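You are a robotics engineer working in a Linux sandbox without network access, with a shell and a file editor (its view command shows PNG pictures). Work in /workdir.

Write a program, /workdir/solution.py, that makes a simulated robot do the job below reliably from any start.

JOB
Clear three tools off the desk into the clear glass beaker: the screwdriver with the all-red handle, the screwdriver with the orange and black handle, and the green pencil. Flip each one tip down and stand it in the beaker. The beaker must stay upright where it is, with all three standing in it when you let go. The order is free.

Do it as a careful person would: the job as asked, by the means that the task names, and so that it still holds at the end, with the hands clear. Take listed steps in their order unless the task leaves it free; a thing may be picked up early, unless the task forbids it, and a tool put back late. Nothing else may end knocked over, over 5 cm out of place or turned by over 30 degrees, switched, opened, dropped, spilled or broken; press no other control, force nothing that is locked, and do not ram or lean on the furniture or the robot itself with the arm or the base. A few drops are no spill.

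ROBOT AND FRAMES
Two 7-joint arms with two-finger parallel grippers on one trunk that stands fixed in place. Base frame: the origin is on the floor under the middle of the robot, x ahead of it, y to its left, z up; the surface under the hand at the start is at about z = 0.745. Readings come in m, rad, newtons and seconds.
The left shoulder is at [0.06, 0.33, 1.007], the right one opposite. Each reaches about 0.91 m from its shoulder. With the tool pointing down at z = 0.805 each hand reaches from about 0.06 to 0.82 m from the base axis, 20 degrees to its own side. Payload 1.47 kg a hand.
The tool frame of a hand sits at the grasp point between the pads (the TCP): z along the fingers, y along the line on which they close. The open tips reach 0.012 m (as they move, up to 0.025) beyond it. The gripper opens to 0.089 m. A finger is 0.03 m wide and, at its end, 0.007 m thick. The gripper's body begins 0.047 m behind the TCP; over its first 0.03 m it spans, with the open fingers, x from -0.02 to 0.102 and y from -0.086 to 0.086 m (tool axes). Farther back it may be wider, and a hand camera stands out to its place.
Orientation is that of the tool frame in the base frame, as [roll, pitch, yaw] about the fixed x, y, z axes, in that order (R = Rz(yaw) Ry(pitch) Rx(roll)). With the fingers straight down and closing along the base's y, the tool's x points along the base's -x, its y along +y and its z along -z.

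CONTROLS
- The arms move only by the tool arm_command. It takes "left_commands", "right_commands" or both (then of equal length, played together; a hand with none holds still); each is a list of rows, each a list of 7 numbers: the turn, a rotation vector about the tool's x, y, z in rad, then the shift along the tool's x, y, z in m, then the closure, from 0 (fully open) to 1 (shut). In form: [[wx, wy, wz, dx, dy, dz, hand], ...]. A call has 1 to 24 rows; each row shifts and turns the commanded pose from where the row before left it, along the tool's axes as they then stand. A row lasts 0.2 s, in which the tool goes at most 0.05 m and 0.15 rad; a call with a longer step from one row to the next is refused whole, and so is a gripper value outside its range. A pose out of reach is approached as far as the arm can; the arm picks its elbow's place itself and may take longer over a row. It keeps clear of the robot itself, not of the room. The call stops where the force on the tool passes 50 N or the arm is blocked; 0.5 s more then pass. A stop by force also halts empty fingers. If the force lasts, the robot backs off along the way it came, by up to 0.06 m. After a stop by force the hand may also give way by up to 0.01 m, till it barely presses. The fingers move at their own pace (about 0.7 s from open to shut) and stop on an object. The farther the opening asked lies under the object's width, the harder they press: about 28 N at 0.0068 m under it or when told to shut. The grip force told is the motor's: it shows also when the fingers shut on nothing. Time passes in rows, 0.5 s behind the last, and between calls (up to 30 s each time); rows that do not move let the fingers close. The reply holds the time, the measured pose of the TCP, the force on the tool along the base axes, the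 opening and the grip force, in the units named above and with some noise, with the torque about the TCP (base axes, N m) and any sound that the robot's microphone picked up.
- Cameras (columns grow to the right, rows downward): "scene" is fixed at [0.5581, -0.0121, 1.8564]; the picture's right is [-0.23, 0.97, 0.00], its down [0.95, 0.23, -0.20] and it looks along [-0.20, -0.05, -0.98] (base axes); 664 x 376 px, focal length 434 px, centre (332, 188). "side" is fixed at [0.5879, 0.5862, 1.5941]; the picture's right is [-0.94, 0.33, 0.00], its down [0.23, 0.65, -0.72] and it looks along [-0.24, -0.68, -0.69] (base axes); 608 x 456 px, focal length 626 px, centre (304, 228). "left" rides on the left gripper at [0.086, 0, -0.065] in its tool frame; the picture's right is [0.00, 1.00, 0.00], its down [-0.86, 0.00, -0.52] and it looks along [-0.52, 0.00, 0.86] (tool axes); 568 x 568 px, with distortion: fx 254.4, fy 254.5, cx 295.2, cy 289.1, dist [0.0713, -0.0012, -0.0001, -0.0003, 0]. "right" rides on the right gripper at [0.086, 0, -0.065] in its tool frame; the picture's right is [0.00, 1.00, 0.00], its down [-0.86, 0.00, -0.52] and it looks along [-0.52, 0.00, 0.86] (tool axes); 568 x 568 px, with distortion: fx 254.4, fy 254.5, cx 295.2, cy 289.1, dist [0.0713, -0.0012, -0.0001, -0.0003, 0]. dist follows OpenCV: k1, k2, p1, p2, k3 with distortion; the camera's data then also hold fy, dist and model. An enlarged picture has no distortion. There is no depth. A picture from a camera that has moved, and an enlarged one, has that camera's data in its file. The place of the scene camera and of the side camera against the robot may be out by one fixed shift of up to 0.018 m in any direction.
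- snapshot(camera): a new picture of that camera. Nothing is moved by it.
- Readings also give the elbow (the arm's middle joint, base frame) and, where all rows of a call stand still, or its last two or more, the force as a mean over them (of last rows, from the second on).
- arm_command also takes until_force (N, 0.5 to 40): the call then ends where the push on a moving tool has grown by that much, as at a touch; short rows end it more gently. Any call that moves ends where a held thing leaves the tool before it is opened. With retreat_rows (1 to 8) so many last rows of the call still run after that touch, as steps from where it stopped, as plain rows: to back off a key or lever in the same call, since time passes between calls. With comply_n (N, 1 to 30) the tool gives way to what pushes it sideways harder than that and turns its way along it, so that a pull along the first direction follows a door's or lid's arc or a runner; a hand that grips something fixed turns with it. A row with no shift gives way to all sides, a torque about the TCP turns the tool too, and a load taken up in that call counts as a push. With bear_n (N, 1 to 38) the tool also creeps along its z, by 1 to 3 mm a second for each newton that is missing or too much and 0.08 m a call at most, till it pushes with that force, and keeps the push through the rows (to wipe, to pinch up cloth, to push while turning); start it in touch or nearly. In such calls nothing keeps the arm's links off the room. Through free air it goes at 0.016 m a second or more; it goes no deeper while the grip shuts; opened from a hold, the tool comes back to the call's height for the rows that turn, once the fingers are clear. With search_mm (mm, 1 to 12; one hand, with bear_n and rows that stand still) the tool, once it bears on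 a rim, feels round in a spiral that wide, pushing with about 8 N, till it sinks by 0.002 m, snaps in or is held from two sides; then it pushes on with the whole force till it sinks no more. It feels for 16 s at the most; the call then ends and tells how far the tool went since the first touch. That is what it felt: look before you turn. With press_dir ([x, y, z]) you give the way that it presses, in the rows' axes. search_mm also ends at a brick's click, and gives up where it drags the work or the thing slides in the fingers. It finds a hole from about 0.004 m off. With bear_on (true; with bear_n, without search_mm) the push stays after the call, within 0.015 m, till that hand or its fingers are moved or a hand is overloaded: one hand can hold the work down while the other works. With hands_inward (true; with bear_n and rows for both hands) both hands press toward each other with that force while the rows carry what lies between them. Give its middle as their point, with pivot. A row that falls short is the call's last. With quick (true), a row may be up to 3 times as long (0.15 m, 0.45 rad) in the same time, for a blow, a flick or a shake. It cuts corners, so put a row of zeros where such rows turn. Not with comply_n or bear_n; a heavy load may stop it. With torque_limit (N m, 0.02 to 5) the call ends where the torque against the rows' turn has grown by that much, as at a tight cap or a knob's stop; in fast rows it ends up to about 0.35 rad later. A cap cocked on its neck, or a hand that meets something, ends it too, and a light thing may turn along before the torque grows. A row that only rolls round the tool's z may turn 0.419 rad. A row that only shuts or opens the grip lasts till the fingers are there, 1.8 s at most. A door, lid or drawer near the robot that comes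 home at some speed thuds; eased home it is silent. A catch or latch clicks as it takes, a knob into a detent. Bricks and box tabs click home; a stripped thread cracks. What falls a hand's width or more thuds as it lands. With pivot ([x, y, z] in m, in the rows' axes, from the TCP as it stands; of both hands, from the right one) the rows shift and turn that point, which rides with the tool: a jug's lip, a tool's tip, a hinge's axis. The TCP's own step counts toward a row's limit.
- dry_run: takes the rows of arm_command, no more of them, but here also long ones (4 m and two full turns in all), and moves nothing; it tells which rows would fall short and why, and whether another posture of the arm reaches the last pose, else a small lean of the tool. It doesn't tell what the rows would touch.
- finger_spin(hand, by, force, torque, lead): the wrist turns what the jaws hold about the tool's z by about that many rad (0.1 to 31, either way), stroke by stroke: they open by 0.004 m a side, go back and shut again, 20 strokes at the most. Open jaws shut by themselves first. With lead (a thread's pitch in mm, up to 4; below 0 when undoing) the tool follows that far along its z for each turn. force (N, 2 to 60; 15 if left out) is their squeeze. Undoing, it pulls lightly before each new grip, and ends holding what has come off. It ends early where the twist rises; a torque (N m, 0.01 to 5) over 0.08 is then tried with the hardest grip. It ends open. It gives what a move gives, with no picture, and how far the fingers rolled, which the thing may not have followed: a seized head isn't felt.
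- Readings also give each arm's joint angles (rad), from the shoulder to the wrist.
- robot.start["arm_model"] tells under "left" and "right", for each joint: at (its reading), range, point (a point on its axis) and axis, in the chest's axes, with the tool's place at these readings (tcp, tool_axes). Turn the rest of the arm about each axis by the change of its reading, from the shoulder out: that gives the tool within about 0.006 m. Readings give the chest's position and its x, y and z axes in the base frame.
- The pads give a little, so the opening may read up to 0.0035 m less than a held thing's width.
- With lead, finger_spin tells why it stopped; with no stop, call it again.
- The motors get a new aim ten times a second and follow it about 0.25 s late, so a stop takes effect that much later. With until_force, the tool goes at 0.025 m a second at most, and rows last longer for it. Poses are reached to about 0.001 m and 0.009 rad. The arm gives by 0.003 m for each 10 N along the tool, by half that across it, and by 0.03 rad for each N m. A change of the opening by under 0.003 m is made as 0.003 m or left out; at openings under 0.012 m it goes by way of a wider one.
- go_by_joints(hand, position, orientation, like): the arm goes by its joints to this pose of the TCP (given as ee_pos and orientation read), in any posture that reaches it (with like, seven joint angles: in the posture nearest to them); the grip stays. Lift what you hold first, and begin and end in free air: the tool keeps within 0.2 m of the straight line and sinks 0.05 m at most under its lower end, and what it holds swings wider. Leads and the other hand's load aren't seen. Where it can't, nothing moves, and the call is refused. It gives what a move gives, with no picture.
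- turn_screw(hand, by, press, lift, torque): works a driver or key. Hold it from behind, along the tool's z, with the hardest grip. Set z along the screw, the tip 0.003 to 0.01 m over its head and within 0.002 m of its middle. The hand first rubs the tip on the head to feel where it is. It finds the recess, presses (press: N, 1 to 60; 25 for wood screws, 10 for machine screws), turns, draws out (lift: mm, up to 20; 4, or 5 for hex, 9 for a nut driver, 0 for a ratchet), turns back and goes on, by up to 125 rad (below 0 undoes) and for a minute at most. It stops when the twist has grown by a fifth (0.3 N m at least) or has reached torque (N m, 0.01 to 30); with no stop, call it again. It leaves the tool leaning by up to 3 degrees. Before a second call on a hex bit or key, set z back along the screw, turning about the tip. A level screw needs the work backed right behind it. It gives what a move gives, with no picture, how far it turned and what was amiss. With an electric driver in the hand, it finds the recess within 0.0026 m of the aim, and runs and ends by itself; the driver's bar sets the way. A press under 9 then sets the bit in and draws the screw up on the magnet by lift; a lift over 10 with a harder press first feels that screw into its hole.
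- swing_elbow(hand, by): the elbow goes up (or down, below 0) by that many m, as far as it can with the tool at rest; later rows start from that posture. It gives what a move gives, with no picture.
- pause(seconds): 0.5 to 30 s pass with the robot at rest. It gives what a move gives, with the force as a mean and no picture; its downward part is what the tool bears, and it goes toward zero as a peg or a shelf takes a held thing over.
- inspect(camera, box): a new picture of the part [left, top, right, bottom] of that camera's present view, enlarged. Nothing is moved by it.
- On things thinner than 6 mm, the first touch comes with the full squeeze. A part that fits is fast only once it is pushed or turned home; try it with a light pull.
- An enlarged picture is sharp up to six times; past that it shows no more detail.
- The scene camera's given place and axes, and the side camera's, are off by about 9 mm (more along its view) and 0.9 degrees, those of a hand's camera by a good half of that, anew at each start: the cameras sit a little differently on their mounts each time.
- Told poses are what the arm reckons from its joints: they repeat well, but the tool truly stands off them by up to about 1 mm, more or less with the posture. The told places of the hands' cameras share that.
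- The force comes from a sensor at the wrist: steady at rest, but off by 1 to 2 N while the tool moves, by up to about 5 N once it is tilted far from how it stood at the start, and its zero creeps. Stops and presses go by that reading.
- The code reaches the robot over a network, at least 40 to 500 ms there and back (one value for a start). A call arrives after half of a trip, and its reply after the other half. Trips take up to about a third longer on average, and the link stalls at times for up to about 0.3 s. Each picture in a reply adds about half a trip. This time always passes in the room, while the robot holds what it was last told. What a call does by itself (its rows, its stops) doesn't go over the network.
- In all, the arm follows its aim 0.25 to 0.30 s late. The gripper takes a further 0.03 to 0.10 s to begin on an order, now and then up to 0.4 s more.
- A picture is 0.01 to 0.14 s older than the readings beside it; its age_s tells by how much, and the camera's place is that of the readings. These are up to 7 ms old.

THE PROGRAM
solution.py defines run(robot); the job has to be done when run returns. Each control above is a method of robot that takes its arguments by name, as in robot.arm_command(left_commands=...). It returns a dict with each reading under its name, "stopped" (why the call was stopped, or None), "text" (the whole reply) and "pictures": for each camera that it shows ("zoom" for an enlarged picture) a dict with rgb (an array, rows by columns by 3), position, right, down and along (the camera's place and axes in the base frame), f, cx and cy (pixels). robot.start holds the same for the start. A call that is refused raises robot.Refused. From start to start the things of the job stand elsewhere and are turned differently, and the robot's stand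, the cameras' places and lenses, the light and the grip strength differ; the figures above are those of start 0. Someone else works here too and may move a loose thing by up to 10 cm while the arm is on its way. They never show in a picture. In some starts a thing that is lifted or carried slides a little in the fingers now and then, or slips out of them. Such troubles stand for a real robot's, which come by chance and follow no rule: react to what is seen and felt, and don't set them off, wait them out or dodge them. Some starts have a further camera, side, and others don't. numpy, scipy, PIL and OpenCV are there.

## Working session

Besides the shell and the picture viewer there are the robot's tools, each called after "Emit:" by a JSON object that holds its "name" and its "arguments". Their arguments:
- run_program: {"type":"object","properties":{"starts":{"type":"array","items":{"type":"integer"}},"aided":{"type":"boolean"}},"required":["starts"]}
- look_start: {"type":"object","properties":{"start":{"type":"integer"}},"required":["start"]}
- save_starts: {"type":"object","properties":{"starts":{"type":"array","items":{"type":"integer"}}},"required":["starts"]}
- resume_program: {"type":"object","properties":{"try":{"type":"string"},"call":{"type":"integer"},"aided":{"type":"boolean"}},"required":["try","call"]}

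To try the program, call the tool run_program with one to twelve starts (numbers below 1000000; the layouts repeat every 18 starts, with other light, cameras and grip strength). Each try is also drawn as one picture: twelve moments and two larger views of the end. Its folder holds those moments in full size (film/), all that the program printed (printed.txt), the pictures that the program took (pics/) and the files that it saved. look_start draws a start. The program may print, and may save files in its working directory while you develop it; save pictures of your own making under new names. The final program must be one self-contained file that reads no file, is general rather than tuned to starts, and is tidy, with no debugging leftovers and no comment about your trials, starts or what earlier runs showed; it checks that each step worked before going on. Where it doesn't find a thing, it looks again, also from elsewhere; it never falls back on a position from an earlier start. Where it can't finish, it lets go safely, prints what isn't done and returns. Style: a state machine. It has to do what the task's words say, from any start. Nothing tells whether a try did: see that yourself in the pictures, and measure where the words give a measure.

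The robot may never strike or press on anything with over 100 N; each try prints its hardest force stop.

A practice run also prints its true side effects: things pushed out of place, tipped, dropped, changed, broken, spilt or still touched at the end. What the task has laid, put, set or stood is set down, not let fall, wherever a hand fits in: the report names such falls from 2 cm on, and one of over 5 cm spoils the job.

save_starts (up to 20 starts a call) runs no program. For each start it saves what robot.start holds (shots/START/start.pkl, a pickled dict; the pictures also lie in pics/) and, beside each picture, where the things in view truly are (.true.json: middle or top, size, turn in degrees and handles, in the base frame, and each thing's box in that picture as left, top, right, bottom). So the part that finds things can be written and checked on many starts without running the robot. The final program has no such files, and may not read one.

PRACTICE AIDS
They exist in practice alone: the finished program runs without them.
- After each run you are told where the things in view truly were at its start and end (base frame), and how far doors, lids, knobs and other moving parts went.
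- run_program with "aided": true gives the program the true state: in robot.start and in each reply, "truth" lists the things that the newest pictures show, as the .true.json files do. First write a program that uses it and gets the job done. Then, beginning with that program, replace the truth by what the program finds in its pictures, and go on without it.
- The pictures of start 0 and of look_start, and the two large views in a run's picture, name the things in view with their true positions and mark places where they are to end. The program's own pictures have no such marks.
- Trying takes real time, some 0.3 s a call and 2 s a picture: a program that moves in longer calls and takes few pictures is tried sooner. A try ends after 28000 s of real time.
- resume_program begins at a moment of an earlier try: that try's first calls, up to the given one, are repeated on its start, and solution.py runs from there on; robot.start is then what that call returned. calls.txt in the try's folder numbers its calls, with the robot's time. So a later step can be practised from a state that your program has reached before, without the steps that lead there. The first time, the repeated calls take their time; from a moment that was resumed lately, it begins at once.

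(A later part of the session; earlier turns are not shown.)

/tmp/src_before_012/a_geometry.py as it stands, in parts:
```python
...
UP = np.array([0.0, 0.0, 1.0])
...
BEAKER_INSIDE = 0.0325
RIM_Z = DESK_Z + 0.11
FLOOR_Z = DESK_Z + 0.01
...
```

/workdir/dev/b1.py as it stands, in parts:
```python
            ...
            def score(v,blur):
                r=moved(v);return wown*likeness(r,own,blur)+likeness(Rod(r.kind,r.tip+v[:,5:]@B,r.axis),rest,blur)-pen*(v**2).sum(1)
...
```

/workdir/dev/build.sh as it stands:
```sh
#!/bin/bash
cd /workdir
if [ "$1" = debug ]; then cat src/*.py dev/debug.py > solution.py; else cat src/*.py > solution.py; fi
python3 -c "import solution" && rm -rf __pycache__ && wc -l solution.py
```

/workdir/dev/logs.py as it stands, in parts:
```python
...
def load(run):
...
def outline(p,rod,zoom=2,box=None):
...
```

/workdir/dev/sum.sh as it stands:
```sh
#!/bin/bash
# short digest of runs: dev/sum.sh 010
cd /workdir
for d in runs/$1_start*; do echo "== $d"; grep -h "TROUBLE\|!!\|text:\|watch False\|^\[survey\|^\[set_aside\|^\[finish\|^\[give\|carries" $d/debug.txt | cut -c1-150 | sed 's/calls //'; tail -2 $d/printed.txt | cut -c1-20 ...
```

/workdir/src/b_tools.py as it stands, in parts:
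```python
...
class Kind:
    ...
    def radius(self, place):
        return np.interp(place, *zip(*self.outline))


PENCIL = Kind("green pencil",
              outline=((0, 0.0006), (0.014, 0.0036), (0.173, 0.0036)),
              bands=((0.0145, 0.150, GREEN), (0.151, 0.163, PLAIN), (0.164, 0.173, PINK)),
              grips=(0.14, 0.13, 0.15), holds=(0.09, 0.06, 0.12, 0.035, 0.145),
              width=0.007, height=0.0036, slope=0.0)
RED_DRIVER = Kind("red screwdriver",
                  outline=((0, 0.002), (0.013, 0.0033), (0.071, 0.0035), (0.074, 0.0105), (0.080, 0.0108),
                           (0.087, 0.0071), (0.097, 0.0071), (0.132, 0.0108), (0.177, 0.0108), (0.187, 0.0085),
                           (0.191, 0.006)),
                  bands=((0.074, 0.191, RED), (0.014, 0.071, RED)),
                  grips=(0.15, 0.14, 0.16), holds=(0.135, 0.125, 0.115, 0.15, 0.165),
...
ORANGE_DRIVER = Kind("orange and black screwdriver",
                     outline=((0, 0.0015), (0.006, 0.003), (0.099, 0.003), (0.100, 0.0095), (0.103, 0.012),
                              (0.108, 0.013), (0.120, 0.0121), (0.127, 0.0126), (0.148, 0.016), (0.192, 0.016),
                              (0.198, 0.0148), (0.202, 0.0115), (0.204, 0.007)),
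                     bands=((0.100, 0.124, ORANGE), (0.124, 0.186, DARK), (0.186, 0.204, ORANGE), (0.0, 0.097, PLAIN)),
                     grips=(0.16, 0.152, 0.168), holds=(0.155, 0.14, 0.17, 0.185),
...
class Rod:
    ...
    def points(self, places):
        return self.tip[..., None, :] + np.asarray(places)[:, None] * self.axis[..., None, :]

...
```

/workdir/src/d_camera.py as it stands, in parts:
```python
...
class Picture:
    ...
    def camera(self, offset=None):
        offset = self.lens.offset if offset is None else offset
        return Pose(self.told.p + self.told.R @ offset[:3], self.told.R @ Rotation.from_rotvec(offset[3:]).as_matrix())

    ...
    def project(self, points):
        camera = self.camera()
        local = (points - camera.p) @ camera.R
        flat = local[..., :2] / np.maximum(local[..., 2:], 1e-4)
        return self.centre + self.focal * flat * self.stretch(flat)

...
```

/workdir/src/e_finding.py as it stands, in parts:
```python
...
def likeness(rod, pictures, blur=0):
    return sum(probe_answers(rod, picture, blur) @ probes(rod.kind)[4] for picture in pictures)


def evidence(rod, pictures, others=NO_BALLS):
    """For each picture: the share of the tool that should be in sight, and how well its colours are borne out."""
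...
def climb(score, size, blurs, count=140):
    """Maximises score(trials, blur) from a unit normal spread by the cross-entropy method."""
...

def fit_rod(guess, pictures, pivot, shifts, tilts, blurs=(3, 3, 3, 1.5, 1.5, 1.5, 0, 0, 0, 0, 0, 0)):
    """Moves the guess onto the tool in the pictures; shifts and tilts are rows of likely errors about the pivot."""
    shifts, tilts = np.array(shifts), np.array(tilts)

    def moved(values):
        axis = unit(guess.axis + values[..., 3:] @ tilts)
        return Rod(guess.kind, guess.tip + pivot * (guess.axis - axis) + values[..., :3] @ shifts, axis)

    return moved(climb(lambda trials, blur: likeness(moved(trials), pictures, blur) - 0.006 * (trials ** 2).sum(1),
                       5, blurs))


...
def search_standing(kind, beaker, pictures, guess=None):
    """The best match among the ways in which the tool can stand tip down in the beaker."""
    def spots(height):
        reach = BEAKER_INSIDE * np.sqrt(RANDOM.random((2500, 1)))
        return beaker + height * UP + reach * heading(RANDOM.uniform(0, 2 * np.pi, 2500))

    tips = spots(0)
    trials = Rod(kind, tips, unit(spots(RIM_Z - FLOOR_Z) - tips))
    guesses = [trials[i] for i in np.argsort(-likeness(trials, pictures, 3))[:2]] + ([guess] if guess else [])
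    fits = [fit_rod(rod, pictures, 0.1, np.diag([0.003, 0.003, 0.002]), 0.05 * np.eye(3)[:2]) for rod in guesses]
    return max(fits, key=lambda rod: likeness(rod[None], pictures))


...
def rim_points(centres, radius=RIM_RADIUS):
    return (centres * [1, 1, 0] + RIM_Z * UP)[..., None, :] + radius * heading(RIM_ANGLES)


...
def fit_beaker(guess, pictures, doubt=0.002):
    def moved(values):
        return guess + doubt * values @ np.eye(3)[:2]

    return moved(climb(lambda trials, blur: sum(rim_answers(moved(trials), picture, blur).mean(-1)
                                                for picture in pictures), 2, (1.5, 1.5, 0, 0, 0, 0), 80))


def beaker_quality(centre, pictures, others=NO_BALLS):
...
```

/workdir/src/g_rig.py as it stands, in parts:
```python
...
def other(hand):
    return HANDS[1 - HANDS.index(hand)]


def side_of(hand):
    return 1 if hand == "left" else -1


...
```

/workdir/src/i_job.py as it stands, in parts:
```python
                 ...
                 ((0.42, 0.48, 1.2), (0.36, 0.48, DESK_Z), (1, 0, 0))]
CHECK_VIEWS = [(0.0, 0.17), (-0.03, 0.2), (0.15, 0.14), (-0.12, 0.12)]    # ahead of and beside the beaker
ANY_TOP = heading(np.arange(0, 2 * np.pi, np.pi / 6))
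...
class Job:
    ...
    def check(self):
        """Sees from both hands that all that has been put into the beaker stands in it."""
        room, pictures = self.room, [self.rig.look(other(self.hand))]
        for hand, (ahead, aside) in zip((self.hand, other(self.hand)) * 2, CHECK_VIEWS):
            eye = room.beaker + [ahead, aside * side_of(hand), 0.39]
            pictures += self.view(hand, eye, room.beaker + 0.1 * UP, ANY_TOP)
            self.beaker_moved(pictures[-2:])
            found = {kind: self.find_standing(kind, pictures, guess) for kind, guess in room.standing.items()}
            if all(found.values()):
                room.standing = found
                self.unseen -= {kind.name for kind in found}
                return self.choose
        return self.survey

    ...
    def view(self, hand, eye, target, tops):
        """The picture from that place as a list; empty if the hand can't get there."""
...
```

View /workdir/dev/m.png

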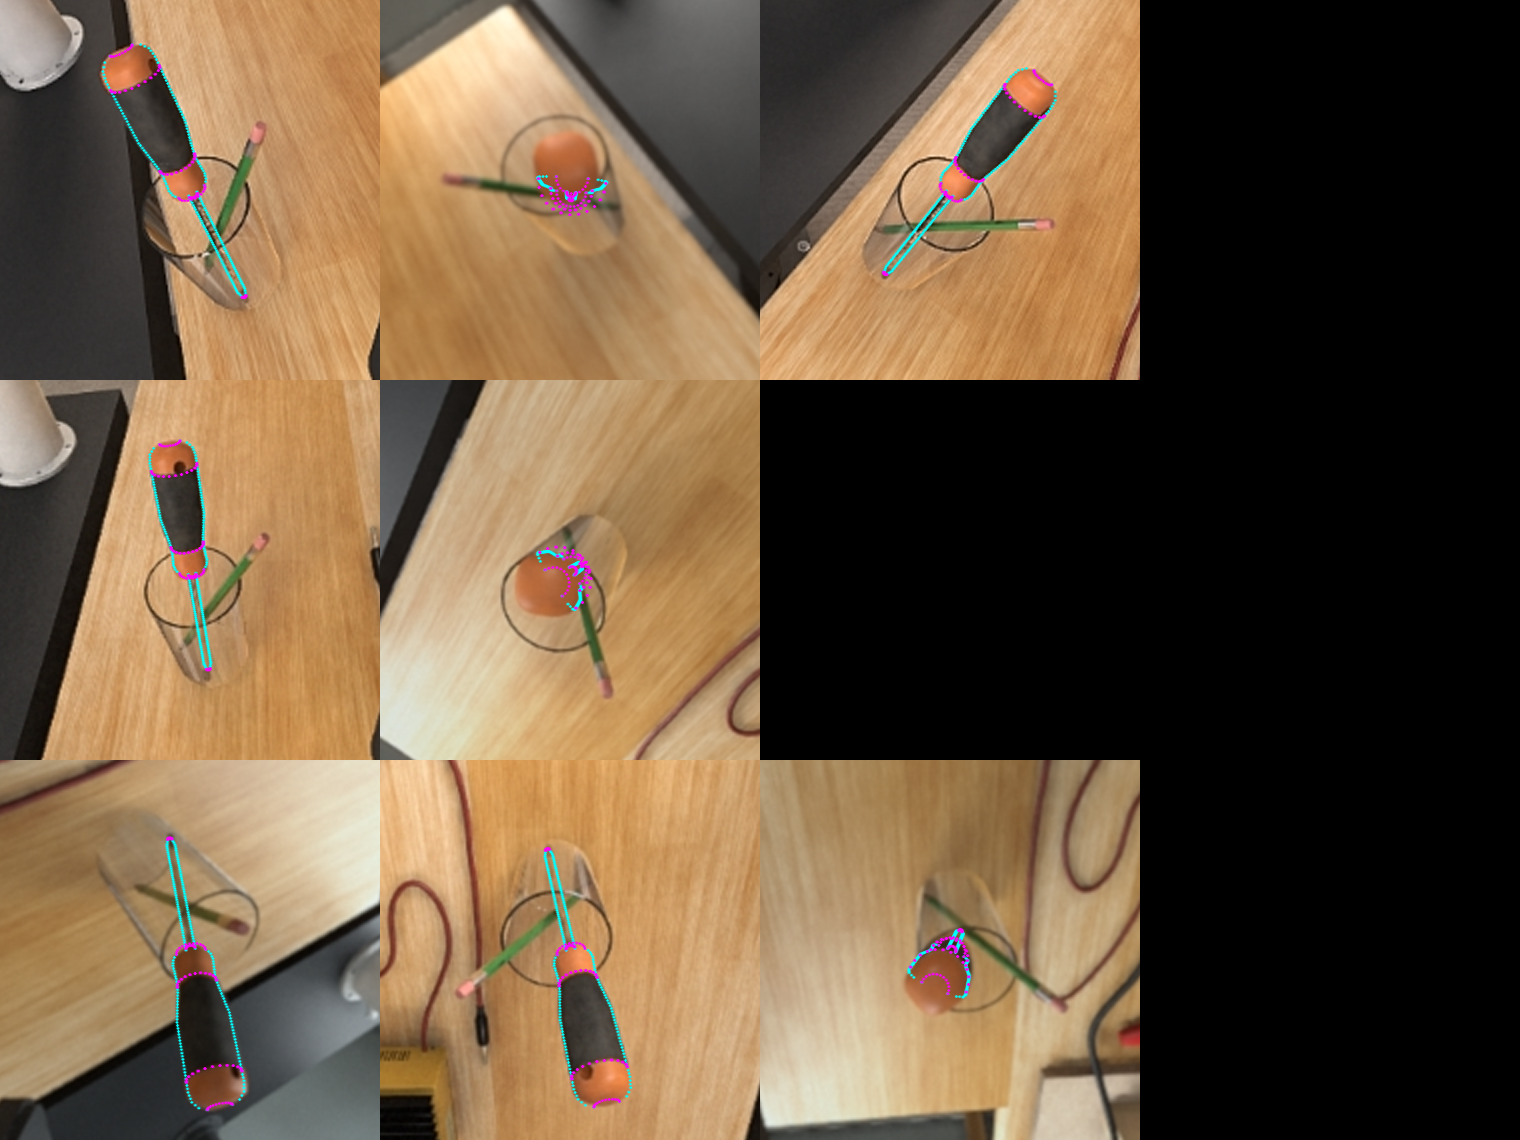

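```bash
cd /workdir && cat > dev/t44.py <<'E'
exec(open('dev/logs.py').read())
TN={PENCIL:'pencil',RED_DRIVER:'insulated screwdriver',ORANGE_DRIVER:'cross screwdriver'}
E={}
for r in sys.argv[1:]:
    P=load(r);groups=[]
    for k,p in enumerate(P):
        if p.state=='check':
            if k and P[k-1].state=='check':groups[-1].append(p)
            else:groups.append([p])
    for g in groups:
        for kind,guess in g[0].standing.items():
            rod=search_standing(kind,g[0].beaker,g,guess);t=g[-1].T[TN[kind]]
            e=(rod.points([kind.length/2])[0]-t['centre'])*1000;E.setdefault(kind.name,[]).append((np.hypot(*e[:2]),r,e.round(1),evidence(rod,g)[1].round(2)))
for k,v in E.items():
    d=np.array([x[0] for x in v]);print(k,len(d),np.percentile(d,[50,80,95]).round(1),[x[1:] for x in sorted(v,key=lambda x:-x[0])[:2]])
E
R=$(ls runs | grep "^01[569]_"); time python3 dev/t44.py $R
python3 - <<'E'
def edit(p,*pairs):
    s=open(p).read()
    for a,b in pairs:
        assert s.count(a)==1,(s.count(a),a)
        s=s.replace(a,b)
    open(p,'w').write(s)
edit('src/e_finding.py',('''def fit_rod(guess, pictures, pivot, shifts, tilts, blurs=(3, 3, 3, 1.5, 1.5, 1.5, 0, 0, 0, 0, 0, 0)):
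''','''def fit_rod(guess, pictures, pivot, shifts, tilts, penalty=lambda rod: 0):
'''),('''    return moved(climb(lambda trials, blur: likeness(moved(trials), pictures, blur) - 0.006 * (trials ** 2).sum(1),
                       5, blurs))
''','''    def score(trials, blur):
        return likeness(moved(trials), pictures, blur) - penalty(moved(trials)) - 0.006 * (trials ** 2).sum(1)

    return moved(climb(score, 5, (3, 3, 3, 1.5, 1.5, 1.5, 0, 0, 0, 0, 0, 0)))
'''),('''    tips = spots(0)
''','''    def unrest(rod):
        """0 for a tool that has its tip on the floor and leans on the rim."""
        place = (RIM_Z - rod.tip[:, 2:]) / rod.axis[:, 2:]
        out = np.linalg.norm((rod.tip + place * rod.axis - beaker)[:, :2], axis=1) + kind.radius(place[:, 0])
        misses = np.array([out - BEAKER_INSIDE, rod.tip[:, 2] - FLOOR_Z]) / 0.002
        return 0.05 * np.log1p(misses ** 2).sum(0)

    tips = spots(0)
'''),('''    fits = [fit_rod(rod, pictures, 0.1, np.diag([0.003, 0.003, 0.002]), 0.05 * np.eye(3)[:2]) for rod in guesses]
    return max(fits, key=lambda rod: likeness(rod[None], pictures))
''','''    fits = [fit_rod(rod, pictures, 0.1, np.diag([0.003, 0.003, 0.002]), 0.05 * np.eye(3)[:2], unrest)
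            for rod in guesses]
    return max(fits, key=lambda rod: likeness(rod[None], pictures) - unrest(rod[None]))
'''),("np.argsort(-likeness(trials, pictures, 3))[:2]]","np.argsort(unrest(trials) - likeness(trials, pictures, 3))[:2]]"))
E
time python3 dev/t44.py $R
```

```text
green pencil 54 [1.6 2.2 3.7] [('015_start54', array([ 2.3, -4.6,  1.2]), array([0.8 , 0.53])), ('015_start66', array([2.1, 3.2, 2.5]), array([0.61, 0.79]))]
orange and black screwdriver 36 [4.4 5.3 7.6] [('015_start67', array([12.2,  2.5,  3. ]), array([0.62, 0.35])), ('016_start78', array([2.4, 7.7, 4.9]), array([0.4 , 0.51, 0.47]))]
red screwdriver 18 [1.8 2.6 7.2] [('019_start98', array([-6.7,  3.9,  4.1]), array([0.25, 0.62])), ('015_start54', array([-7.1, -0.7,  0.1]), array([0.28, 0.51]))]
green pencil 54 [1.6 2.3 3.6] [('015_start54', array([ 2.4, -4.6,  1.4]), array([0.8 , 0.53])), ('015_start66', array([2.1, 3.2, 2.2]), array([0.61, 0.79]))]
orange and black screwdriver 36 [4.  5.3 6.9] [('015_start67', array([11.7,  1.9,  2.9]), array([0.6 , 0.36])), ('015_start51', array([-3.4,  6.4,  0.2]), array([0.55, 0.29]))]
red screwdriver 18 [2.2 5.5 8. ] [('015_start66', array([-3.6, -7.1,  3.8]), array([0.21, 0.63])), ('019_start98', array([-6.2,  5. ,  1.5]), array([0.23, 0.63]))]
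real	1m24.142s
user	1m23.267s
sys	0m0.851s

real	1m24.665s
user	1m24.421s
sys	0m0.650s
```

```bash
cd /workdir && python3 - <<'E'
def edit(p,*pairs):
    s=open(p).read()
    for a,b in pairs:
        assert s.count(a)==1,(s.count(a),a)
        s=s.replace(a,b)
    open(p,'w').write(s)
edit('src/i_job.py',("CHECK_VIEWS = [(0.0, 0.17), (-0.03, 0.2), (0.15, 0.14), (-0.12, 0.12)]    # ahead of and beside the beaker","CHECK_VIEWS = [(0.12, 0.18), (-0.13, 0.15), (0.02, 0.23)]    # ahead of and beside the beaker"),
('''        for hand, (ahead, aside) in zip((self.hand, other(self.hand)) * 2, CHECK_VIEWS):
            eye = room.beaker + [ahead, aside * side_of(hand), 0.39]
            pictures += self.view(hand, eye, room.beaker + 0.1 * UP, ANY_TOP)
''','''        for ahead, aside in CHECK_VIEWS:
            for hand in (self.hand, other(self.hand)):
                eye = room.beaker + [ahead, aside * side_of(hand), 0.39]
                pictures += self.view(hand, eye, room.beaker + 0.1 * UP, ANY_TOP)
'''))
E
dev/build.sh debug
```

```text
1934 solution.py
```

Emit:
{"name": "run_program", "arguments": {"starts": [102,103,104,106,107,110], "aided": true}}

```text
start 102: the program ran to its end; ended at 424 s after 206 calls; force stops 0; side effects: none; picture: runs/020_start102/film.png
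truly, at the start (base frame, m): insulated screwdriver middle [0.678, -0.185, 0.755], turned 103.0 degrees; glass beaker middle [0.27, -0.04, 0.8], turned -73.0 degrees; cross screwdriver middle [0.276, 0.11, 0.76], turned 141.0 degrees; pencil middle [0.31, -0.234, 0.749], turned -16.0 degrees; fuse cap middle [0.544, -0.45, 0.896], turned -91.0 degrees; amplifier power switch middle [0.539, -0.507, 0.886], turned to -18.0 degrees (shut -18.0, open 18.0); amplifier standby switch middle [0.538, -0.534, 0.892], turned to 18.0 degrees (shut -18.0, open 18.0); speaker plug middle [0.478, 0.13, 0.752], turned -177.0 degrees; rectifier valve middle [0.587, -0.347, 0.833], turned -91.0 degrees; power valve middle [0.586, -0.413, 0.831], turned -91.0 degrees; dummy load middle [0.558, 0.21, 0.781], turned -90.0 degrees; speaker lead middle [0.524, -0.015, 0.748]; power valve middle [0.584, -0.483, 0.831], turned -91.0 degrees
truly, at the end (base frame, m): insulated screwdriver middle [0.265, -0.055, 0.842], turned 37.0 degrees; glass beaker middle [0.27, -0.04, 0.8], turned -73.0 degrees; cross screwdriver middle [0.26, -0.031, 0.849], turned -61.0 degrees; pencil middle [0.285, -0.038, 0.83], turned 169.0 degrees; amplifier standby switch middle [0.538, -0.534, 0.892], turned to 18.0 degrees (shut -18.0, open 18.0); amplifier power switch middle [0.539, -0.507, 0.886], turned to -18.0 degrees (shut -18.0, open 18.0); fuse cap middle [0.544, -0.45, 0.896], turned -91.0 degrees; right power valve retainer middle [0.57, -0.474, 0.857], turned to -0.0 degrees (shut 0.0, open 14.0); spare preamp valve middle [0.535, 0.545, 0.798], turned -90.0 degrees; spare rectifier valve middle [0.53, 0.66, 0.815], turned -90.0 degrees; valve shield middle [0.582, -0.567, 0.836], turned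 -91.0 degrees; power valve middle [0.584, -0.483, 0.831], turned -91.0 degrees; valve shield middle [0.581, -0.613, 0.836], turned -91.0 degrees; valve rack middle [0.515, 0.6, 0.756], turned -90.0 degrees; power valve middle [0.586, -0.413, 0.831], turned -91.0 degrees; spare power valve middle [0.53, 0.72, 0.817], turned -90.0 degrees
truly, parts that move: amplifier power switch turns from -18 (shut) to 18 (open) degrees: -18 at the start, -18 to -18 on the way, -18 at the end; amplifier standby switch turns from -18 (shut) to 18 (open) degrees: 18 at the start, 18 to 18 on the way, 18 at the end; bench outlet switch turns from -12 (shut) to 12 (open) degrees: -12 at the start, -12 to -12 on the way, -12 at the end; reverb knob turns from -140 (shut) to 140 (open) degrees: -50 at the start, -50 to -50 on the way, -50 at the end; rectifier retainer turns from 0 (shut) to 14 (open) degrees: -0 at the start, -0 to -0 on the way, -0 at the end; left power valve retainer turns from 0 (shut) to 14 (open) degrees: -0 at the start, -0 to -0 on the way, -0 at the end; right power valve retainer turns from 0 (shut) to 14 (open) degrees: -0 at the start, -0 to -0 on the way, -0 at the end; test button slides from 0 (shut) to 2 (open) mm: -0 at the start, -0 to -0 on the way, -0 at the end
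take: the green pencil has been moved
All three tools stand tip down in the beaker.

start 103: the program ran to its end; ended at 363 s after 184 calls; force stops 0; side effects: none; picture: runs/020_start103/film.png
truly, at the start (base frame, m): insulated screwdriver middle [0.678, -0.185, 0.755], turned 103.0 degrees; glass beaker middle [0.327, 0.029, 0.8], turned -15.0 degrees; cross screwdriver middle [0.301, 0.21, 0.76], turned -56.0 degrees; pencil middle [0.314, -0.161, 0.749], turned 89.0 degrees; speaker plug middle [0.478, 0.13, 0.752], turned -177.0 degrees; dummy load middle [0.558, 0.21, 0.781], turned -90.0 degrees; speaker lead middle [0.524, -0.015, 0.748]; fuse cap middle [0.544, -0.45, 0.896], turned -91.0 degrees; rectifier valve middle [0.587, -0.347, 0.833], turned -91.0 degrees; amplifier cord middle [0.611, -0.028, 0.768]; note pad middle [0.738, 0.022, 0.857], turned -121.0 degrees; power valve middle [0.586, -0.413, 0.831], turned -91.0 degrees
truly, at the end (base frame, m): insulated screwdriver middle [0.322, 0.013, 0.843], turned 62.0 degrees; glass beaker middle [0.327, 0.029, 0.8], turned -14.0 degrees; cross screwdriver middle [0.314, 0.032, 0.85], turned -41.0 degrees; pencil middle [0.342, 0.032, 0.83], turned 173.0 degrees; amplifier standby switch middle [0.538, -0.534, 0.892], turned to 18.0 degrees (shut -18.0, open 18.0); amplifier power switch middle [0.539, -0.507, 0.886], turned to -18.0 degrees (shut -18.0, open 18.0); fuse cap middle [0.544, -0.45, 0.896], turned -91.0 degrees; right power valve retainer middle [0.57, -0.474, 0.857], turned to -0.0 degrees (shut 0.0, open 14.0); valve shield middle [0.582, -0.567, 0.836], turned -91.0 degrees; power valve middle [0.584, -0.483, 0.831], turned -91.0 degrees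; valve shield middle [0.581, -0.613, 0.836], turned -91.0 degrees; power valve middle [0.586, -0.413, 0.831], turned -91.0 degrees; valve rack middle [0.515, 0.6, 0.756], turned -90.0 degrees; valve shield middle [0.58, -0.658, 0.836], turned -91.0 degrees; amplifier chassis middle [0.636, -0.581, 0.858], turned -91.0 degrees
truly, parts that move: amplifier standby switch turns from -18 (shut) to 18 (open) degrees: 18 at the start, 18 to 18 on the way, 18 at the end; amplifier power switch turns from -18 (shut) to 18 (open) degrees: -18 at the start, -18 to -18 on the way, -18 at the end; bench outlet switch turns from -12 (shut) to 12 (open) degrees: -12 at the start, -12 to -12 on the way, -12 at the end; reverb knob turns from -140 (shut) to 140 (open) degrees: -50 at the start, -50 to -50 on the way, -50 at the end; rectifier retainer turns from 0 (shut) to 14 (open) degrees: -0 at the start, -0 to -0 on the way, -0 at the end; left power valve retainer turns from 0 (shut) to 14 (open) degrees: -0 at the start, -0 to -0 on the way, -0 at the end; right power valve retainer turns from 0 (shut) to 14 (open) degrees: -0 at the start, -0 to -0 on the way, -0 at the end
All three tools stand tip down in the beaker.

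start 104: the program ran to its end; ended at 354 s after 199 calls; force stops 0; side effects: none; picture: runs/020_start104/film.png
truly, at the start (base frame, m): insulated screwdriver middle [0.678, -0.185, 0.755], turned 103.0 degrees; glass beaker middle [0.341, -0.009, 0.8], turned 85.0 degrees; cross screwdriver middle [0.245, 0.26, 0.76], turned -61.0 degrees; pencil middle [0.229, -0.234, 0.749], turned -81.0 degrees; speaker plug middle [0.478, 0.13, 0.752], turned -177.0 degrees; fuse cap middle [0.544, -0.45, 0.896], turned -91.0 degrees; rectifier valve middle [0.587, -0.347, 0.833], turned -91.0 degrees; dummy load middle [0.558, 0.21, 0.781], turned -90.0 degrees; speaker lead middle [0.524, -0.015, 0.748]
truly, at the end (base frame, m): insulated screwdriver middle [0.336, -0.024, 0.843], turned -16.0 degrees; glass beaker middle [0.341, -0.009, 0.8], turned 85.0 degrees; cross screwdriver middle [0.33, -0.001, 0.849], turned -56.0 degrees; pencil middle [0.356, -0.007, 0.83], turned 176.0 degrees; amplifier standby switch middle [0.538, -0.534, 0.892], turned to 18.0 degrees (shut -18.0, open 18.0); amplifier power switch middle [0.539, -0.507, 0.886], turned to -18.0 degrees (shut -18.0, open 18.0); fuse cap middle [0.544, -0.45, 0.896], turned -91.0 degrees; right power valve retainer middle [0.57, -0.474, 0.857], turned to -0.0 degrees (shut 0.0, open 14.0); spare preamp valve middle [0.535, 0.545, 0.798], turned -90.0 degrees; spare rectifier valve middle [0.53, 0.66, 0.815], turned -90.0 degrees; valve shield middle [0.582, -0.567, 0.836], turned -91.0 degrees; power valve middle [0.584, -0.483, 0.831], turned -91.0 degrees; valve shield middle [0.581, -0.613, 0.836], turned -91.0 degrees; power valve middle [0.586, -0.413, 0.831],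 turned -91.0 degrees; valve rack middle [0.515, 0.6, 0.756], turned -90.0 degrees; valve shield middle [0.58, -0.658, 0.836], turned -91.0 degrees
truly, parts that move: amplifier standby switch turns from -18 (shut) to 18 (open) degrees: 18 at the start, 18 to 18 on the way, 18 at the end; amplifier power switch turns from -18 (shut) to 18 (open) degrees: -18 at the start, -18 to -18 on the way, -18 at the end; bench outlet switch turns from -12 (shut) to 12 (open) degrees: -12 at the start, -12 to -12 on the way, -12 at the end; test button slides from 0 (shut) to 2 (open) mm: -0 at the start, -0 to -0 on the way, -0 at the end; rectifier retainer turns from 0 (shut) to 14 (open) degrees: -0 at the start, -0 to -0 on the way, -0 at the end; left power valve retainer turns from 0 (shut) to 14 (open) degrees: -0 at the start, -0 to -0 on the way, -0 at the end; reverb knob turns from -140 (shut) to 140 (open) degrees: -50 at the start, -50 to -50 on the way, -50 at the end; bass knob turns from -140 (shut) to 140 (open) degrees: -50 at the start, -50 to -50 on the way, -50 at the end
All three tools stand tip down in the beaker.

start 106: the program ran to its end; ended at 291 s after 164 calls; force stops 0; side effects: none; picture: runs/020_start106/film.png
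truly, at the start (base frame, m): insulated screwdriver middle [0.678, -0.135, 0.755], turned 103.0 degrees; glass beaker middle [0.385, -0.118, 0.8], turned 99.0 degrees; cross screwdriver middle [0.324, 0.235, 0.76], turned -170.0 degrees; pencil middle [0.363, -0.212, 0.749], turned 173.0 degrees; speaker plug middle [0.478, 0.18, 0.752], turned -177.0 degrees; speaker lead middle [0.524, 0.035, 0.748]; dummy load middle [0.558, 0.26, 0.781], turned -90.0 degrees; amplifier cord middle [0.611, 0.022, 0.768]; fuse cap middle [0.544, -0.4, 0.896], turned -91.0 degrees; rectifier retainer middle [0.573, -0.288, 0.857], turned to -0.0 degrees (shut 0.0, open 14.0); note pad middle [0.738, 0.072, 0.857], turned -121.0 degrees; amplifier power switch middle [0.539, -0.457, 0.886], turned to -18.0 degrees (shut -18.0, open 18.0); rectifier valve middle [0.587, -0.297, 0.833], turned -91.0 degrees; amplifier standby switch middle [0.538, -0.484, 0.892], turned to 18.0 degrees (shut -18.0, open 18.0)
truly, at the end (base frame, m): insulated screwdriver middle [0.373, -0.128, 0.842], turned -63.0 degrees; glass beaker middle [0.385, -0.118, 0.8], turned 99.0 degrees; cross screwdriver middle [0.386, -0.099, 0.846], turned -103.0 degrees; pencil middle [0.401, -0.117, 0.83], turned 165.0 degrees; amplifier standby switch middle [0.538, -0.484, 0.892], turned to 18.0 degrees (shut -18.0, open 18.0); amplifier power switch middle [0.539, -0.457, 0.886], turned to -18.0 degrees (shut -18.0, open 18.0); fuse cap middle [0.544, -0.4, 0.896], turned -91.0 degrees; spare preamp valve middle [0.535, 0.595, 0.798], turned -90.0 degrees; valve shield middle [0.582, -0.517, 0.836], turned -91.0 degrees; valve shield middle [0.581, -0.563, 0.836], turned -91.0 degrees; valve shield middle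 [0.58, -0.608, 0.836], turned -91.0 degrees; power valve middle [0.584, -0.433, 0.831], turned -91.0 degrees; spare rectifier valve middle [0.53, 0.71, 0.815], turned -90.0 degrees; amplifier chassis middle [0.636, -0.531, 0.858], turned -91.0 degrees; valve rack middle [0.515, 0.65, 0.756], turned -90.0 degrees; valve shield middle [0.578, -0.694, 0.836], turned -91.0 degrees
truly, parts that move: rectifier retainer turns from 0 (shut) to 14 (open) degrees: -0 at the start, -0 to -0 on the way, -0 at the end; amplifier power switch turns from -18 (shut) to 18 (open) degrees: -18 at the start, -18 to -18 on the way, -18 at the end; amplifier standby switch turns from -18 (shut) to 18 (open) degrees: 18 at the start, 18 to 18 on the way, 18 at the end; bench outlet switch turns from -12 (shut) to 12 (open) degrees: -12 at the start, -12 to -12 on the way, -12 at the end; reverb knob turns from -140 (shut) to 140 (open) degrees: -50 at the start, -50 to -50 on the way, -50 at the end; bass knob turns from -140 (shut) to 140 (open) degrees: -50 at the start, -50 to -50 on the way, -50 at the end; right power valve retainer turns from 0 (shut) to 14 (open) degrees: -0 at the start, -0 to -0 on the way, -0 at the end; left power valve retainer turns from 0 (shut) to 14 (open) degrees: -0 at the start, -0 to -0 on the way, -0 at the end
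All three tools stand tip down in the beaker.

start 107: the program ran to its end; ended at 328 s after 192 calls; force stops 0; side effects: none; picture: runs/020_start107/film.png
truly, at the start (base frame, m): insulated screwdriver middle [0.728, -0.185, 0.755], turned 103.0 degrees; glass beaker middle [0.411, -0.045, 0.8], turned 26.0 degrees; cross screwdriver middle [0.329, 0.3, 0.76], turned -123.0 degrees; pencil middle [0.308, -0.145, 0.749], turned 179.0 degrees; rectifier retainer middle [0.623, -0.338, 0.857], turned to -0.0 degrees (shut 0.0, open 14.0); speaker plug middle [0.528, 0.13, 0.752], turned -177.0 degrees; dummy load middle [0.608, 0.21, 0.781], turned -90.0 degrees; rectifier valve middle [0.637, -0.347, 0.833], turned -91.0 degrees; fuse cap middle [0.594, -0.45, 0.896], turned -91.0 degrees; left power valve retainer middle [0.622, -0.404, 0.857], turned to -0.0 degrees (shut 0.0, open 14.0); speaker lead middle [0.574, -0.015, 0.748]; power valve middle [0.636, -0.413, 0.831], turned -91.0 degrees; pine block middle [0.701, -0.315, 0.815], turned -94.0 degrees; amplifier plug middle [0.705, 0.322, 0.793], turned -90.0 degrees; amplifier power switch middle [0.589, -0.507, 0.886], turned to -18.0 degrees (shut -18.0, open 18.0); amplifier cord middle [0.661, -0.028, 0.768]
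truly, at the end (base frame, m): insulated screwdriver middle [0.4, -0.057, 0.842], turned -110.0 degrees; glass beaker middle [0.411, -0.045, 0.8], turned 26.0 degrees; cross screwdriver middle [0.414, -0.028, 0.847], turned -92.0 degrees; pencil middle [0.428, -0.043, 0.831], turned 157.0 degrees; amplifier standby switch middle [0.588, -0.534, 0.892], turned to 18.0 degrees (shut -18.0, open 18.0); amplifier power switch middle [0.589, -0.507, 0.886], turned to -18.0 degrees (shut -18.0, open 18.0); fuse cap middle [0.594, -0.45, 0.896], turned -91.0 degrees
truly, parts that move: rectifier retainer turns from 0 (shut) to 14 (open) degrees: -0 at the start, -0 to -0 on the way, -0 at the end; left power valve retainer turns from 0 (shut) to 14 (open) degrees: -0 at the start, -0 to -0 on the way, -0 at the end; amplifier power switch turns from -18 (shut) to 18 (open) degrees: -18 at the start, -18 to -18 on the way, -18 at the end; amplifier standby switch turns from -18 (shut) to 18 (open) degrees: 18 at the start, 18 to 18 on the way, 18 at the end; right power valve retainer turns from 0 (shut) to 14 (open) degrees: -0 at the start, -0 to -0 on the way, -0 at the end; bench outlet switch turns from -12 (shut) to 12 (open) degrees: -12 at the start, -12 to -12 on the way, -12 at the end; reverb knob turns from -140 (shut) to 140 (open) degrees: -50 at the start, -50 to -50 on the way, -50 at the end; test button slides from 0 (shut) to 2 (open) mm: -0 at the start, -0 to -0 on the way, -0 at the end
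The beaker has been moved.
All three tools stand tip down in the beaker.

start 110: the program ran to its end; ended at 313 s after 178 calls; force stops 0; side effects: none; picture: runs/020_start110/film.png
truly, at the start (base frame, m): insulated screwdriver middle [0.678, -0.235, 0.755], turned 103.0 degrees; glass beaker middle [0.257, -0.124, 0.8], turned 103.0 degrees; cross screwdriver middle [0.273, 0.268, 0.76], turned 162.0 degrees; pencil middle [0.408, -0.129, 0.749], turned -71.0 degrees; rectifier valve middle [0.587, -0.397, 0.833], turned -91.0 degrees; speaker plug middle [0.478, 0.08, 0.752], turned -177.0 degrees; fuse cap middle [0.544, -0.5, 0.896], turned -91.0 degrees; dummy load middle [0.558, 0.16, 0.781], turned -90.0 degrees; power valve middle [0.586, -0.463, 0.831], turned -91.0 degrees; pine block middle [0.651, -0.365, 0.815], turned -94.0 degrees; speaker lead middle [0.524, -0.065, 0.748]; amplifier power switch middle [0.539, -0.557, 0.886], turned to -18.0 degrees (shut -18.0, open 18.0); amplifier cord middle [0.611, -0.078, 0.768]; amplifier standby switch middle [0.538, -0.584, 0.892], turned to 18.0 degrees (shut -18.0, open 18.0); amplifier plug middle [0.655, 0.272, 0.793], turned -90.0 degrees; power valve middle [0.584, -0.533, 0.831], turned -91.0 degrees
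truly, at the end (base frame, m): insulated screwdriver middle [0.251, -0.14, 0.843], turned 53.0 degrees; glass beaker middle [0.257, -0.124, 0.8], turned 103.0 degrees; cross screwdriver middle [0.248, -0.116, 0.849], turned -50.0 degrees; pencil middle [0.272, -0.123, 0.83], turned 171.0 degrees; fuse cap middle [0.544, -0.5, 0.896], turned -91.0 degrees; amplifier standby switch middle [0.538, -0.584, 0.892], turned to 18.0 degrees (shut -18.0, open 18.0); amplifier power switch middle [0.539, -0.557, 0.886], turned to -18.0 degrees (shut -18.0, open 18.0); right power valve retainer middle [0.57, -0.524, 0.857], turned to -0.0 degrees (shut 0.0, open 14.0); left power valve retainer middle [0.572, -0.454, 0.857], turned to -0.0 degrees (shut 0.0, open 14.0); spare rectifier valve middle [0.53, 0.61, 0.815], turned -90.0 degrees; spare preamp valve middle [0.535, 0.495, 0.798], turned -90.0 degrees; spare power valve middle [0.53, 0.67, 0.817], turned -90.0 degrees; power valve middle [0.584, -0.533, 0.831], turned -91.0 degrees; power valve middle [0.586, -0.463, 0.831], turned -91.0 degrees; valve shield middle [0.582, -0.617, 0.836], turned -91.0 degrees; valve rack middle [0.515, 0.55, 0.756], turned -90.0 degrees
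truly, parts that move: amplifier power switch turns from -18 (shut) to 18 (open) degrees: -18 at the start, -18 to -18 on the way, -18 at the end; amplifier standby switch turns from -18 (shut) to 18 (open) degrees: 18 at the start, 18 to 18 on the way, 18 at the end; bench outlet switch turns from -12 (shut) to 12 (open) degrees: -12 at the start, -12 to -12 on the way, -12 at the end; test button slides from 0 (shut) to 2 (open) mm: -0 at the start, -0 to -0 on the way, -0 at the end; valve type knob turns from -50 (shut) to 100 (open) degrees: -0 at the start, -0 to -0 on the way, -0 at the end; rectifier retainer turns from 0 (shut) to 14 (open) degrees: -0 at the start, -0 to -0 on the way, -0 at the end; left power valve retainer turns from 0 (shut) to 14 (open) degrees: -0 at the start, -0 to -0 on the way, -0 at the end; right power valve retainer turns from 0 (shut) to 14 (open) degrees: -0 at the start, -0 to -0 on the way, -0 at the end
All three tools stand tip down in the beaker.
```

```bash
cd /workdir && dev/sum.sh 020 | grep -v "^\[survey\|swing .* True\|^All three\|^\[finish\|carries" | cut -c1-200; grep -h "beaker err\|^\[" runs/020_start107/debug.txt | sed 's/.*beaker err/   beaker err/' | cut -c1-200 | grep -v "^\[\(choose\|reach\|take\|lift\|release\|carry\)"; R=$(ls runs | grep "^020_"); python3 dev/t44.py $R; sed -i 's/return 0.05 \* np.log1p/return 0.00 * np.log1p/' src/e_finding.py; python3 dev/t44.py $R; sed -i 's/return 0.00 \* np.log1p/return 0.05 * np.log1p/' src/e_finding.py
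```

```text
== runs/020_start102
   TROUBLE take Trouble('the green pencil has been moved')
[set_aside] 152-160 t=327 cpu=1.9 mem=515
take: the green pencil has been moved
== runs/020_start103
   !! refused go_by_joints it found no way there; nothing moved
   !! refused go_by_joints it found no way there; nothing moved
[set_aside] 133-141 t=284 cpu=2.1 mem=515
== runs/020_start104
[set_aside] 73-82 t=154 cpu=0.8 mem=479
[set_aside] 145-154 t=273 cpu=1.5 mem=516
== runs/020_start106
== runs/020_start107
[set_aside] 131-139 t=242 cpu=0.6 mem=517
The beaker has been moved.
== runs/020_start110
[set_aside] 127-136 t=244 cpu=0.9 mem=508
[survey] calls 1-16 t=24 cpu=18.7 mem=450
   beaker err [1.  0.2] ['gre err [-1.4  2.3 -0.7] lean 88 az -2 (true tilt 9 foot 0.744)', 'ora err [ 7.4  5.  -2.4] lean 87 az 56 (true tilt 0 foot 0.745)', 'red err [-3.7 -4.3  2. ] lean 89 az -168
   beaker err [-1.7 -0.1] marks [0.9 1. ] [0.67, 0.0]
[aim] calls 35-39 t=81 cpu=1.7 mem=450
   beaker err [-1.8  0.2] marks [0.68 1.  ] [0.66, 0.0]
   beaker err [-1.7  0.1] marks [0.79 1.  ] [0.65, 0.0]
   beaker err [-1.7  0.1] marks [0.81 1.  ] [0.67, 0.02]
[insert] calls 40-49 t=94 cpu=2.4 mem=450
[check] calls 54-62 t=110 cpu=1.4 mem=450
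   beaker err [5.5 4.6] ['gre err [ 5.3 11.7  0.2] lean 32 az -54 (true tilt 72 foot 0.752)']
   beaker err [-1.9  1. ] marks [0.5  0.66] [0.52, 0.0]
[aim] calls 79-83 t=149 cpu=1.9 mem=450
   beaker err [-1.7 -0.4] marks [0.69 0.7 ] [0.55, 0.0]
   beaker err [-1.9 -0.2] marks [0.83 0.7 ] [0.55, 0.0]
   beaker err [-1.7 -0.2] marks [0.81 0.69] [0.55, 0.06]
[insert] calls 84-93 t=162 cpu=2.4 mem=450
[check] calls 98-107 t=181 cpu=4.7 mem=450
   beaker err [-1.7 -0.2] ['gre err [-0.4  1.9 -2.3] lean 28 az -28 (true tilt 64 foot 0.752)', 'ora err [-3.5  0.4  1.4] lean 23 az 84 (true tilt 104 foot 0.743)']
[set_aside] calls 131-139 t=242 cpu=0.6 mem=517
   beaker err [-2.   0.1] marks [0.81 0.8 ] [0.63, 0.0]
[aim] calls 160-164 t=287 cpu=2.1 mem=517
   beaker err [-1.5 -0. ] marks [0.75 0.81] [0.64, 0.0]
   beaker err [-1.6  0. ] marks [0.7  0.81] [0.64, 0.0]
   beaker err [-1.4 -0.4] marks [0.64 0.82] [0.64, 0.01]
[insert] calls 165-174 t=299 cpu=2.4 mem=517
[check] calls 179-190 t=320 cpu=5.9 mem=517
   beaker err [-1.4 -0.4] ['gre err [-1.1  0.  -0.1] lean 28 az -26 (true tilt 64 foot 0.753)', 'ora err [-3.1 -2.5  3.4] lean 24 az 82 (true tilt 103 foot 0.744)', 'red err [-0.7 -1.   0.9] lean 23 a
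[finish] calls 191-192 t=328 cpu=0.0 mem=517
green pencil 18 [1.9 2.9 5.7] [('020_start107', array([ 5.3, 11.6,  0. ]), array([0.4 , 0.57, 0.  ])), ('020_start102', array([ 0.1,  4.5, -0.3]), array([0.79, 0.46, 0.85]))]
orange and black screwdriver 12 [4.  4.9 5.5] [('020_start103', array([-5.5,  2.4, -0.3]), array([0.56, 0.67, 0.57])), ('020_start104', array([-3.2,  4. ,  0.1]), array([0.58, 0.48, 0.86]))]
red screwdriver 6 [1.3 1.4 2.7] [('020_start103', array([-2.6, -1.6,  0.8]), array([0.51, 0.45, 0.49])), ('020_start106', array([-0.4,  1.4, -0.1]), array([0.34, 0.55, 0.31, 0.51, 0.22]))]
green pencil 18 [1.7 3.3 6. ] [('020_start107', array([ 5.8, 12.7,  1.5]), array([0.5 , 0.55, 0.  ])), ('020_start102', array([-0.1,  4.6, -0.9]), array([0.79, 0.46, 0.85]))]
orange and black screwdriver 12 [4.1 4.7 5.3] [('020_start103', array([-5.4,  2.3, -0.2]), array([0.55, 0.67, 0.57])), ('020_start103', array([-4.8,  0.4, -1. ]), array([0.62, 0.62, 0.72]))]
red screwdriver 6 [1.4 2.4 2.8] [('020_start103', array([-2.5, -1.4,  1. ]), array([0.5 , 0.45, 0.49])), ('020_start104', array([-1.1, -2.1,  6.5]), array([0.67, 0.49, 0.51]))]
```

```bash
cd /workdir && cat > dev/t45.py <<'E'
exec(open('dev/logs.py').read())
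P=load('020_start107');row=[]
g=[p for p in P if p.state=='check' and len(p.standing)==1];nxt=P[P.index(g[-1])+1];rod=nxt.standing[PENCIL]
for p in g:
    print(p.n,p.hand,p.T['pencil'],p.T['glass beaker']['centre'],'pencil' in p.fresh,p.camera().p-p.beaker,beaker_quality(p.beaker,[p]),beaker_quality(nxt.beaker,[p]),fit_beaker(p.beaker,[p])-p.beaker,p.lens.offset)
    im=outline(p,rod,2)
    for c,col in((p.beaker,(0,255,0)),(nxt.beaker,(0,0,255))):
        for q in (p.project(rim_points(c))+.5)*2-.5:cv2.circle(im,tuple(np.round(q*8).astype(int)),6,col,-1,cv2.LINE_AA,3)
    m=p.project((p.beaker+0.1*UP)[None])[0]*2;x,y=int(m[0])-200,int(m[1])-200;row.append(im[y:y+400,x:x+400])
cv2.imwrite('dev/m.png',np.hstack(row))
E
python3 dev/t45.py; sed -n 52,64p runs/020_start107/calls.txt
```

```text
54 right {'name': 'pencil', 'centre': [0.418, -0.059, 0.83], 'size': [0.172, 0.008, 0.008], 'yaw': 136.0, 'tilt': 72, 'foot_top_z': [0.752, 0.909]} [0.411, -0.045, 0.8] True [ 0.0415 -0.2763  0.3512] 0.567059318224589 0.055733506878217064 [-0.0001 -0.0001  0.    ] [ 0.0001 -0.0038  0.002   0.0038 -0.0055  0.0122]
60 left {'name': 'pencil', 'centre': [0.418, -0.059, 0.83], 'size': [0.172, 0.008, 0.008], 'yaw': 136.0, 'tilt': 72, 'foot_top_z': [0.752, 0.909]} [0.411, -0.045, 0.8] True [0.1252 0.1879 0.3968] 0.06865947445233662 0.8731616338094076 [0.0077 0.0044 0.    ] [-0.0034  0.0027 -0.0099  0.012  -0.0063  0.0132]
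62 right {'name': 'pencil', 'centre': [0.418, -0.059, 0.83], 'size': [0.172, 0.008, 0.008], 'yaw': 136.0, 'tilt': 72, 'foot_top_z': [0.752, 0.909]} [0.411, -0.045, 0.8] True [ 0.1224 -0.1763  0.3877] 0.5998808542887369 0.09491267800331116 [0.0003 0.0004 0.    ] [ 0.0001 -0.0038  0.002   0.0038 -0.0055  0.0122]
52 97.2 s dry_run
53 100.6 s arm_command
54 100.6 s snapshot
55 102.1 s arm_command
56 103.6 s go_by_joints
57 105.0 s go_by_joints
58 106.5 s go_by_joints
59 107.9 s go_by_joints
60 108.0 s snapshot
61 110.1 s go_by_joints
62 110.2 s snapshot
63 115.8 s go_by_joints
64 117.0 s arm_command
```

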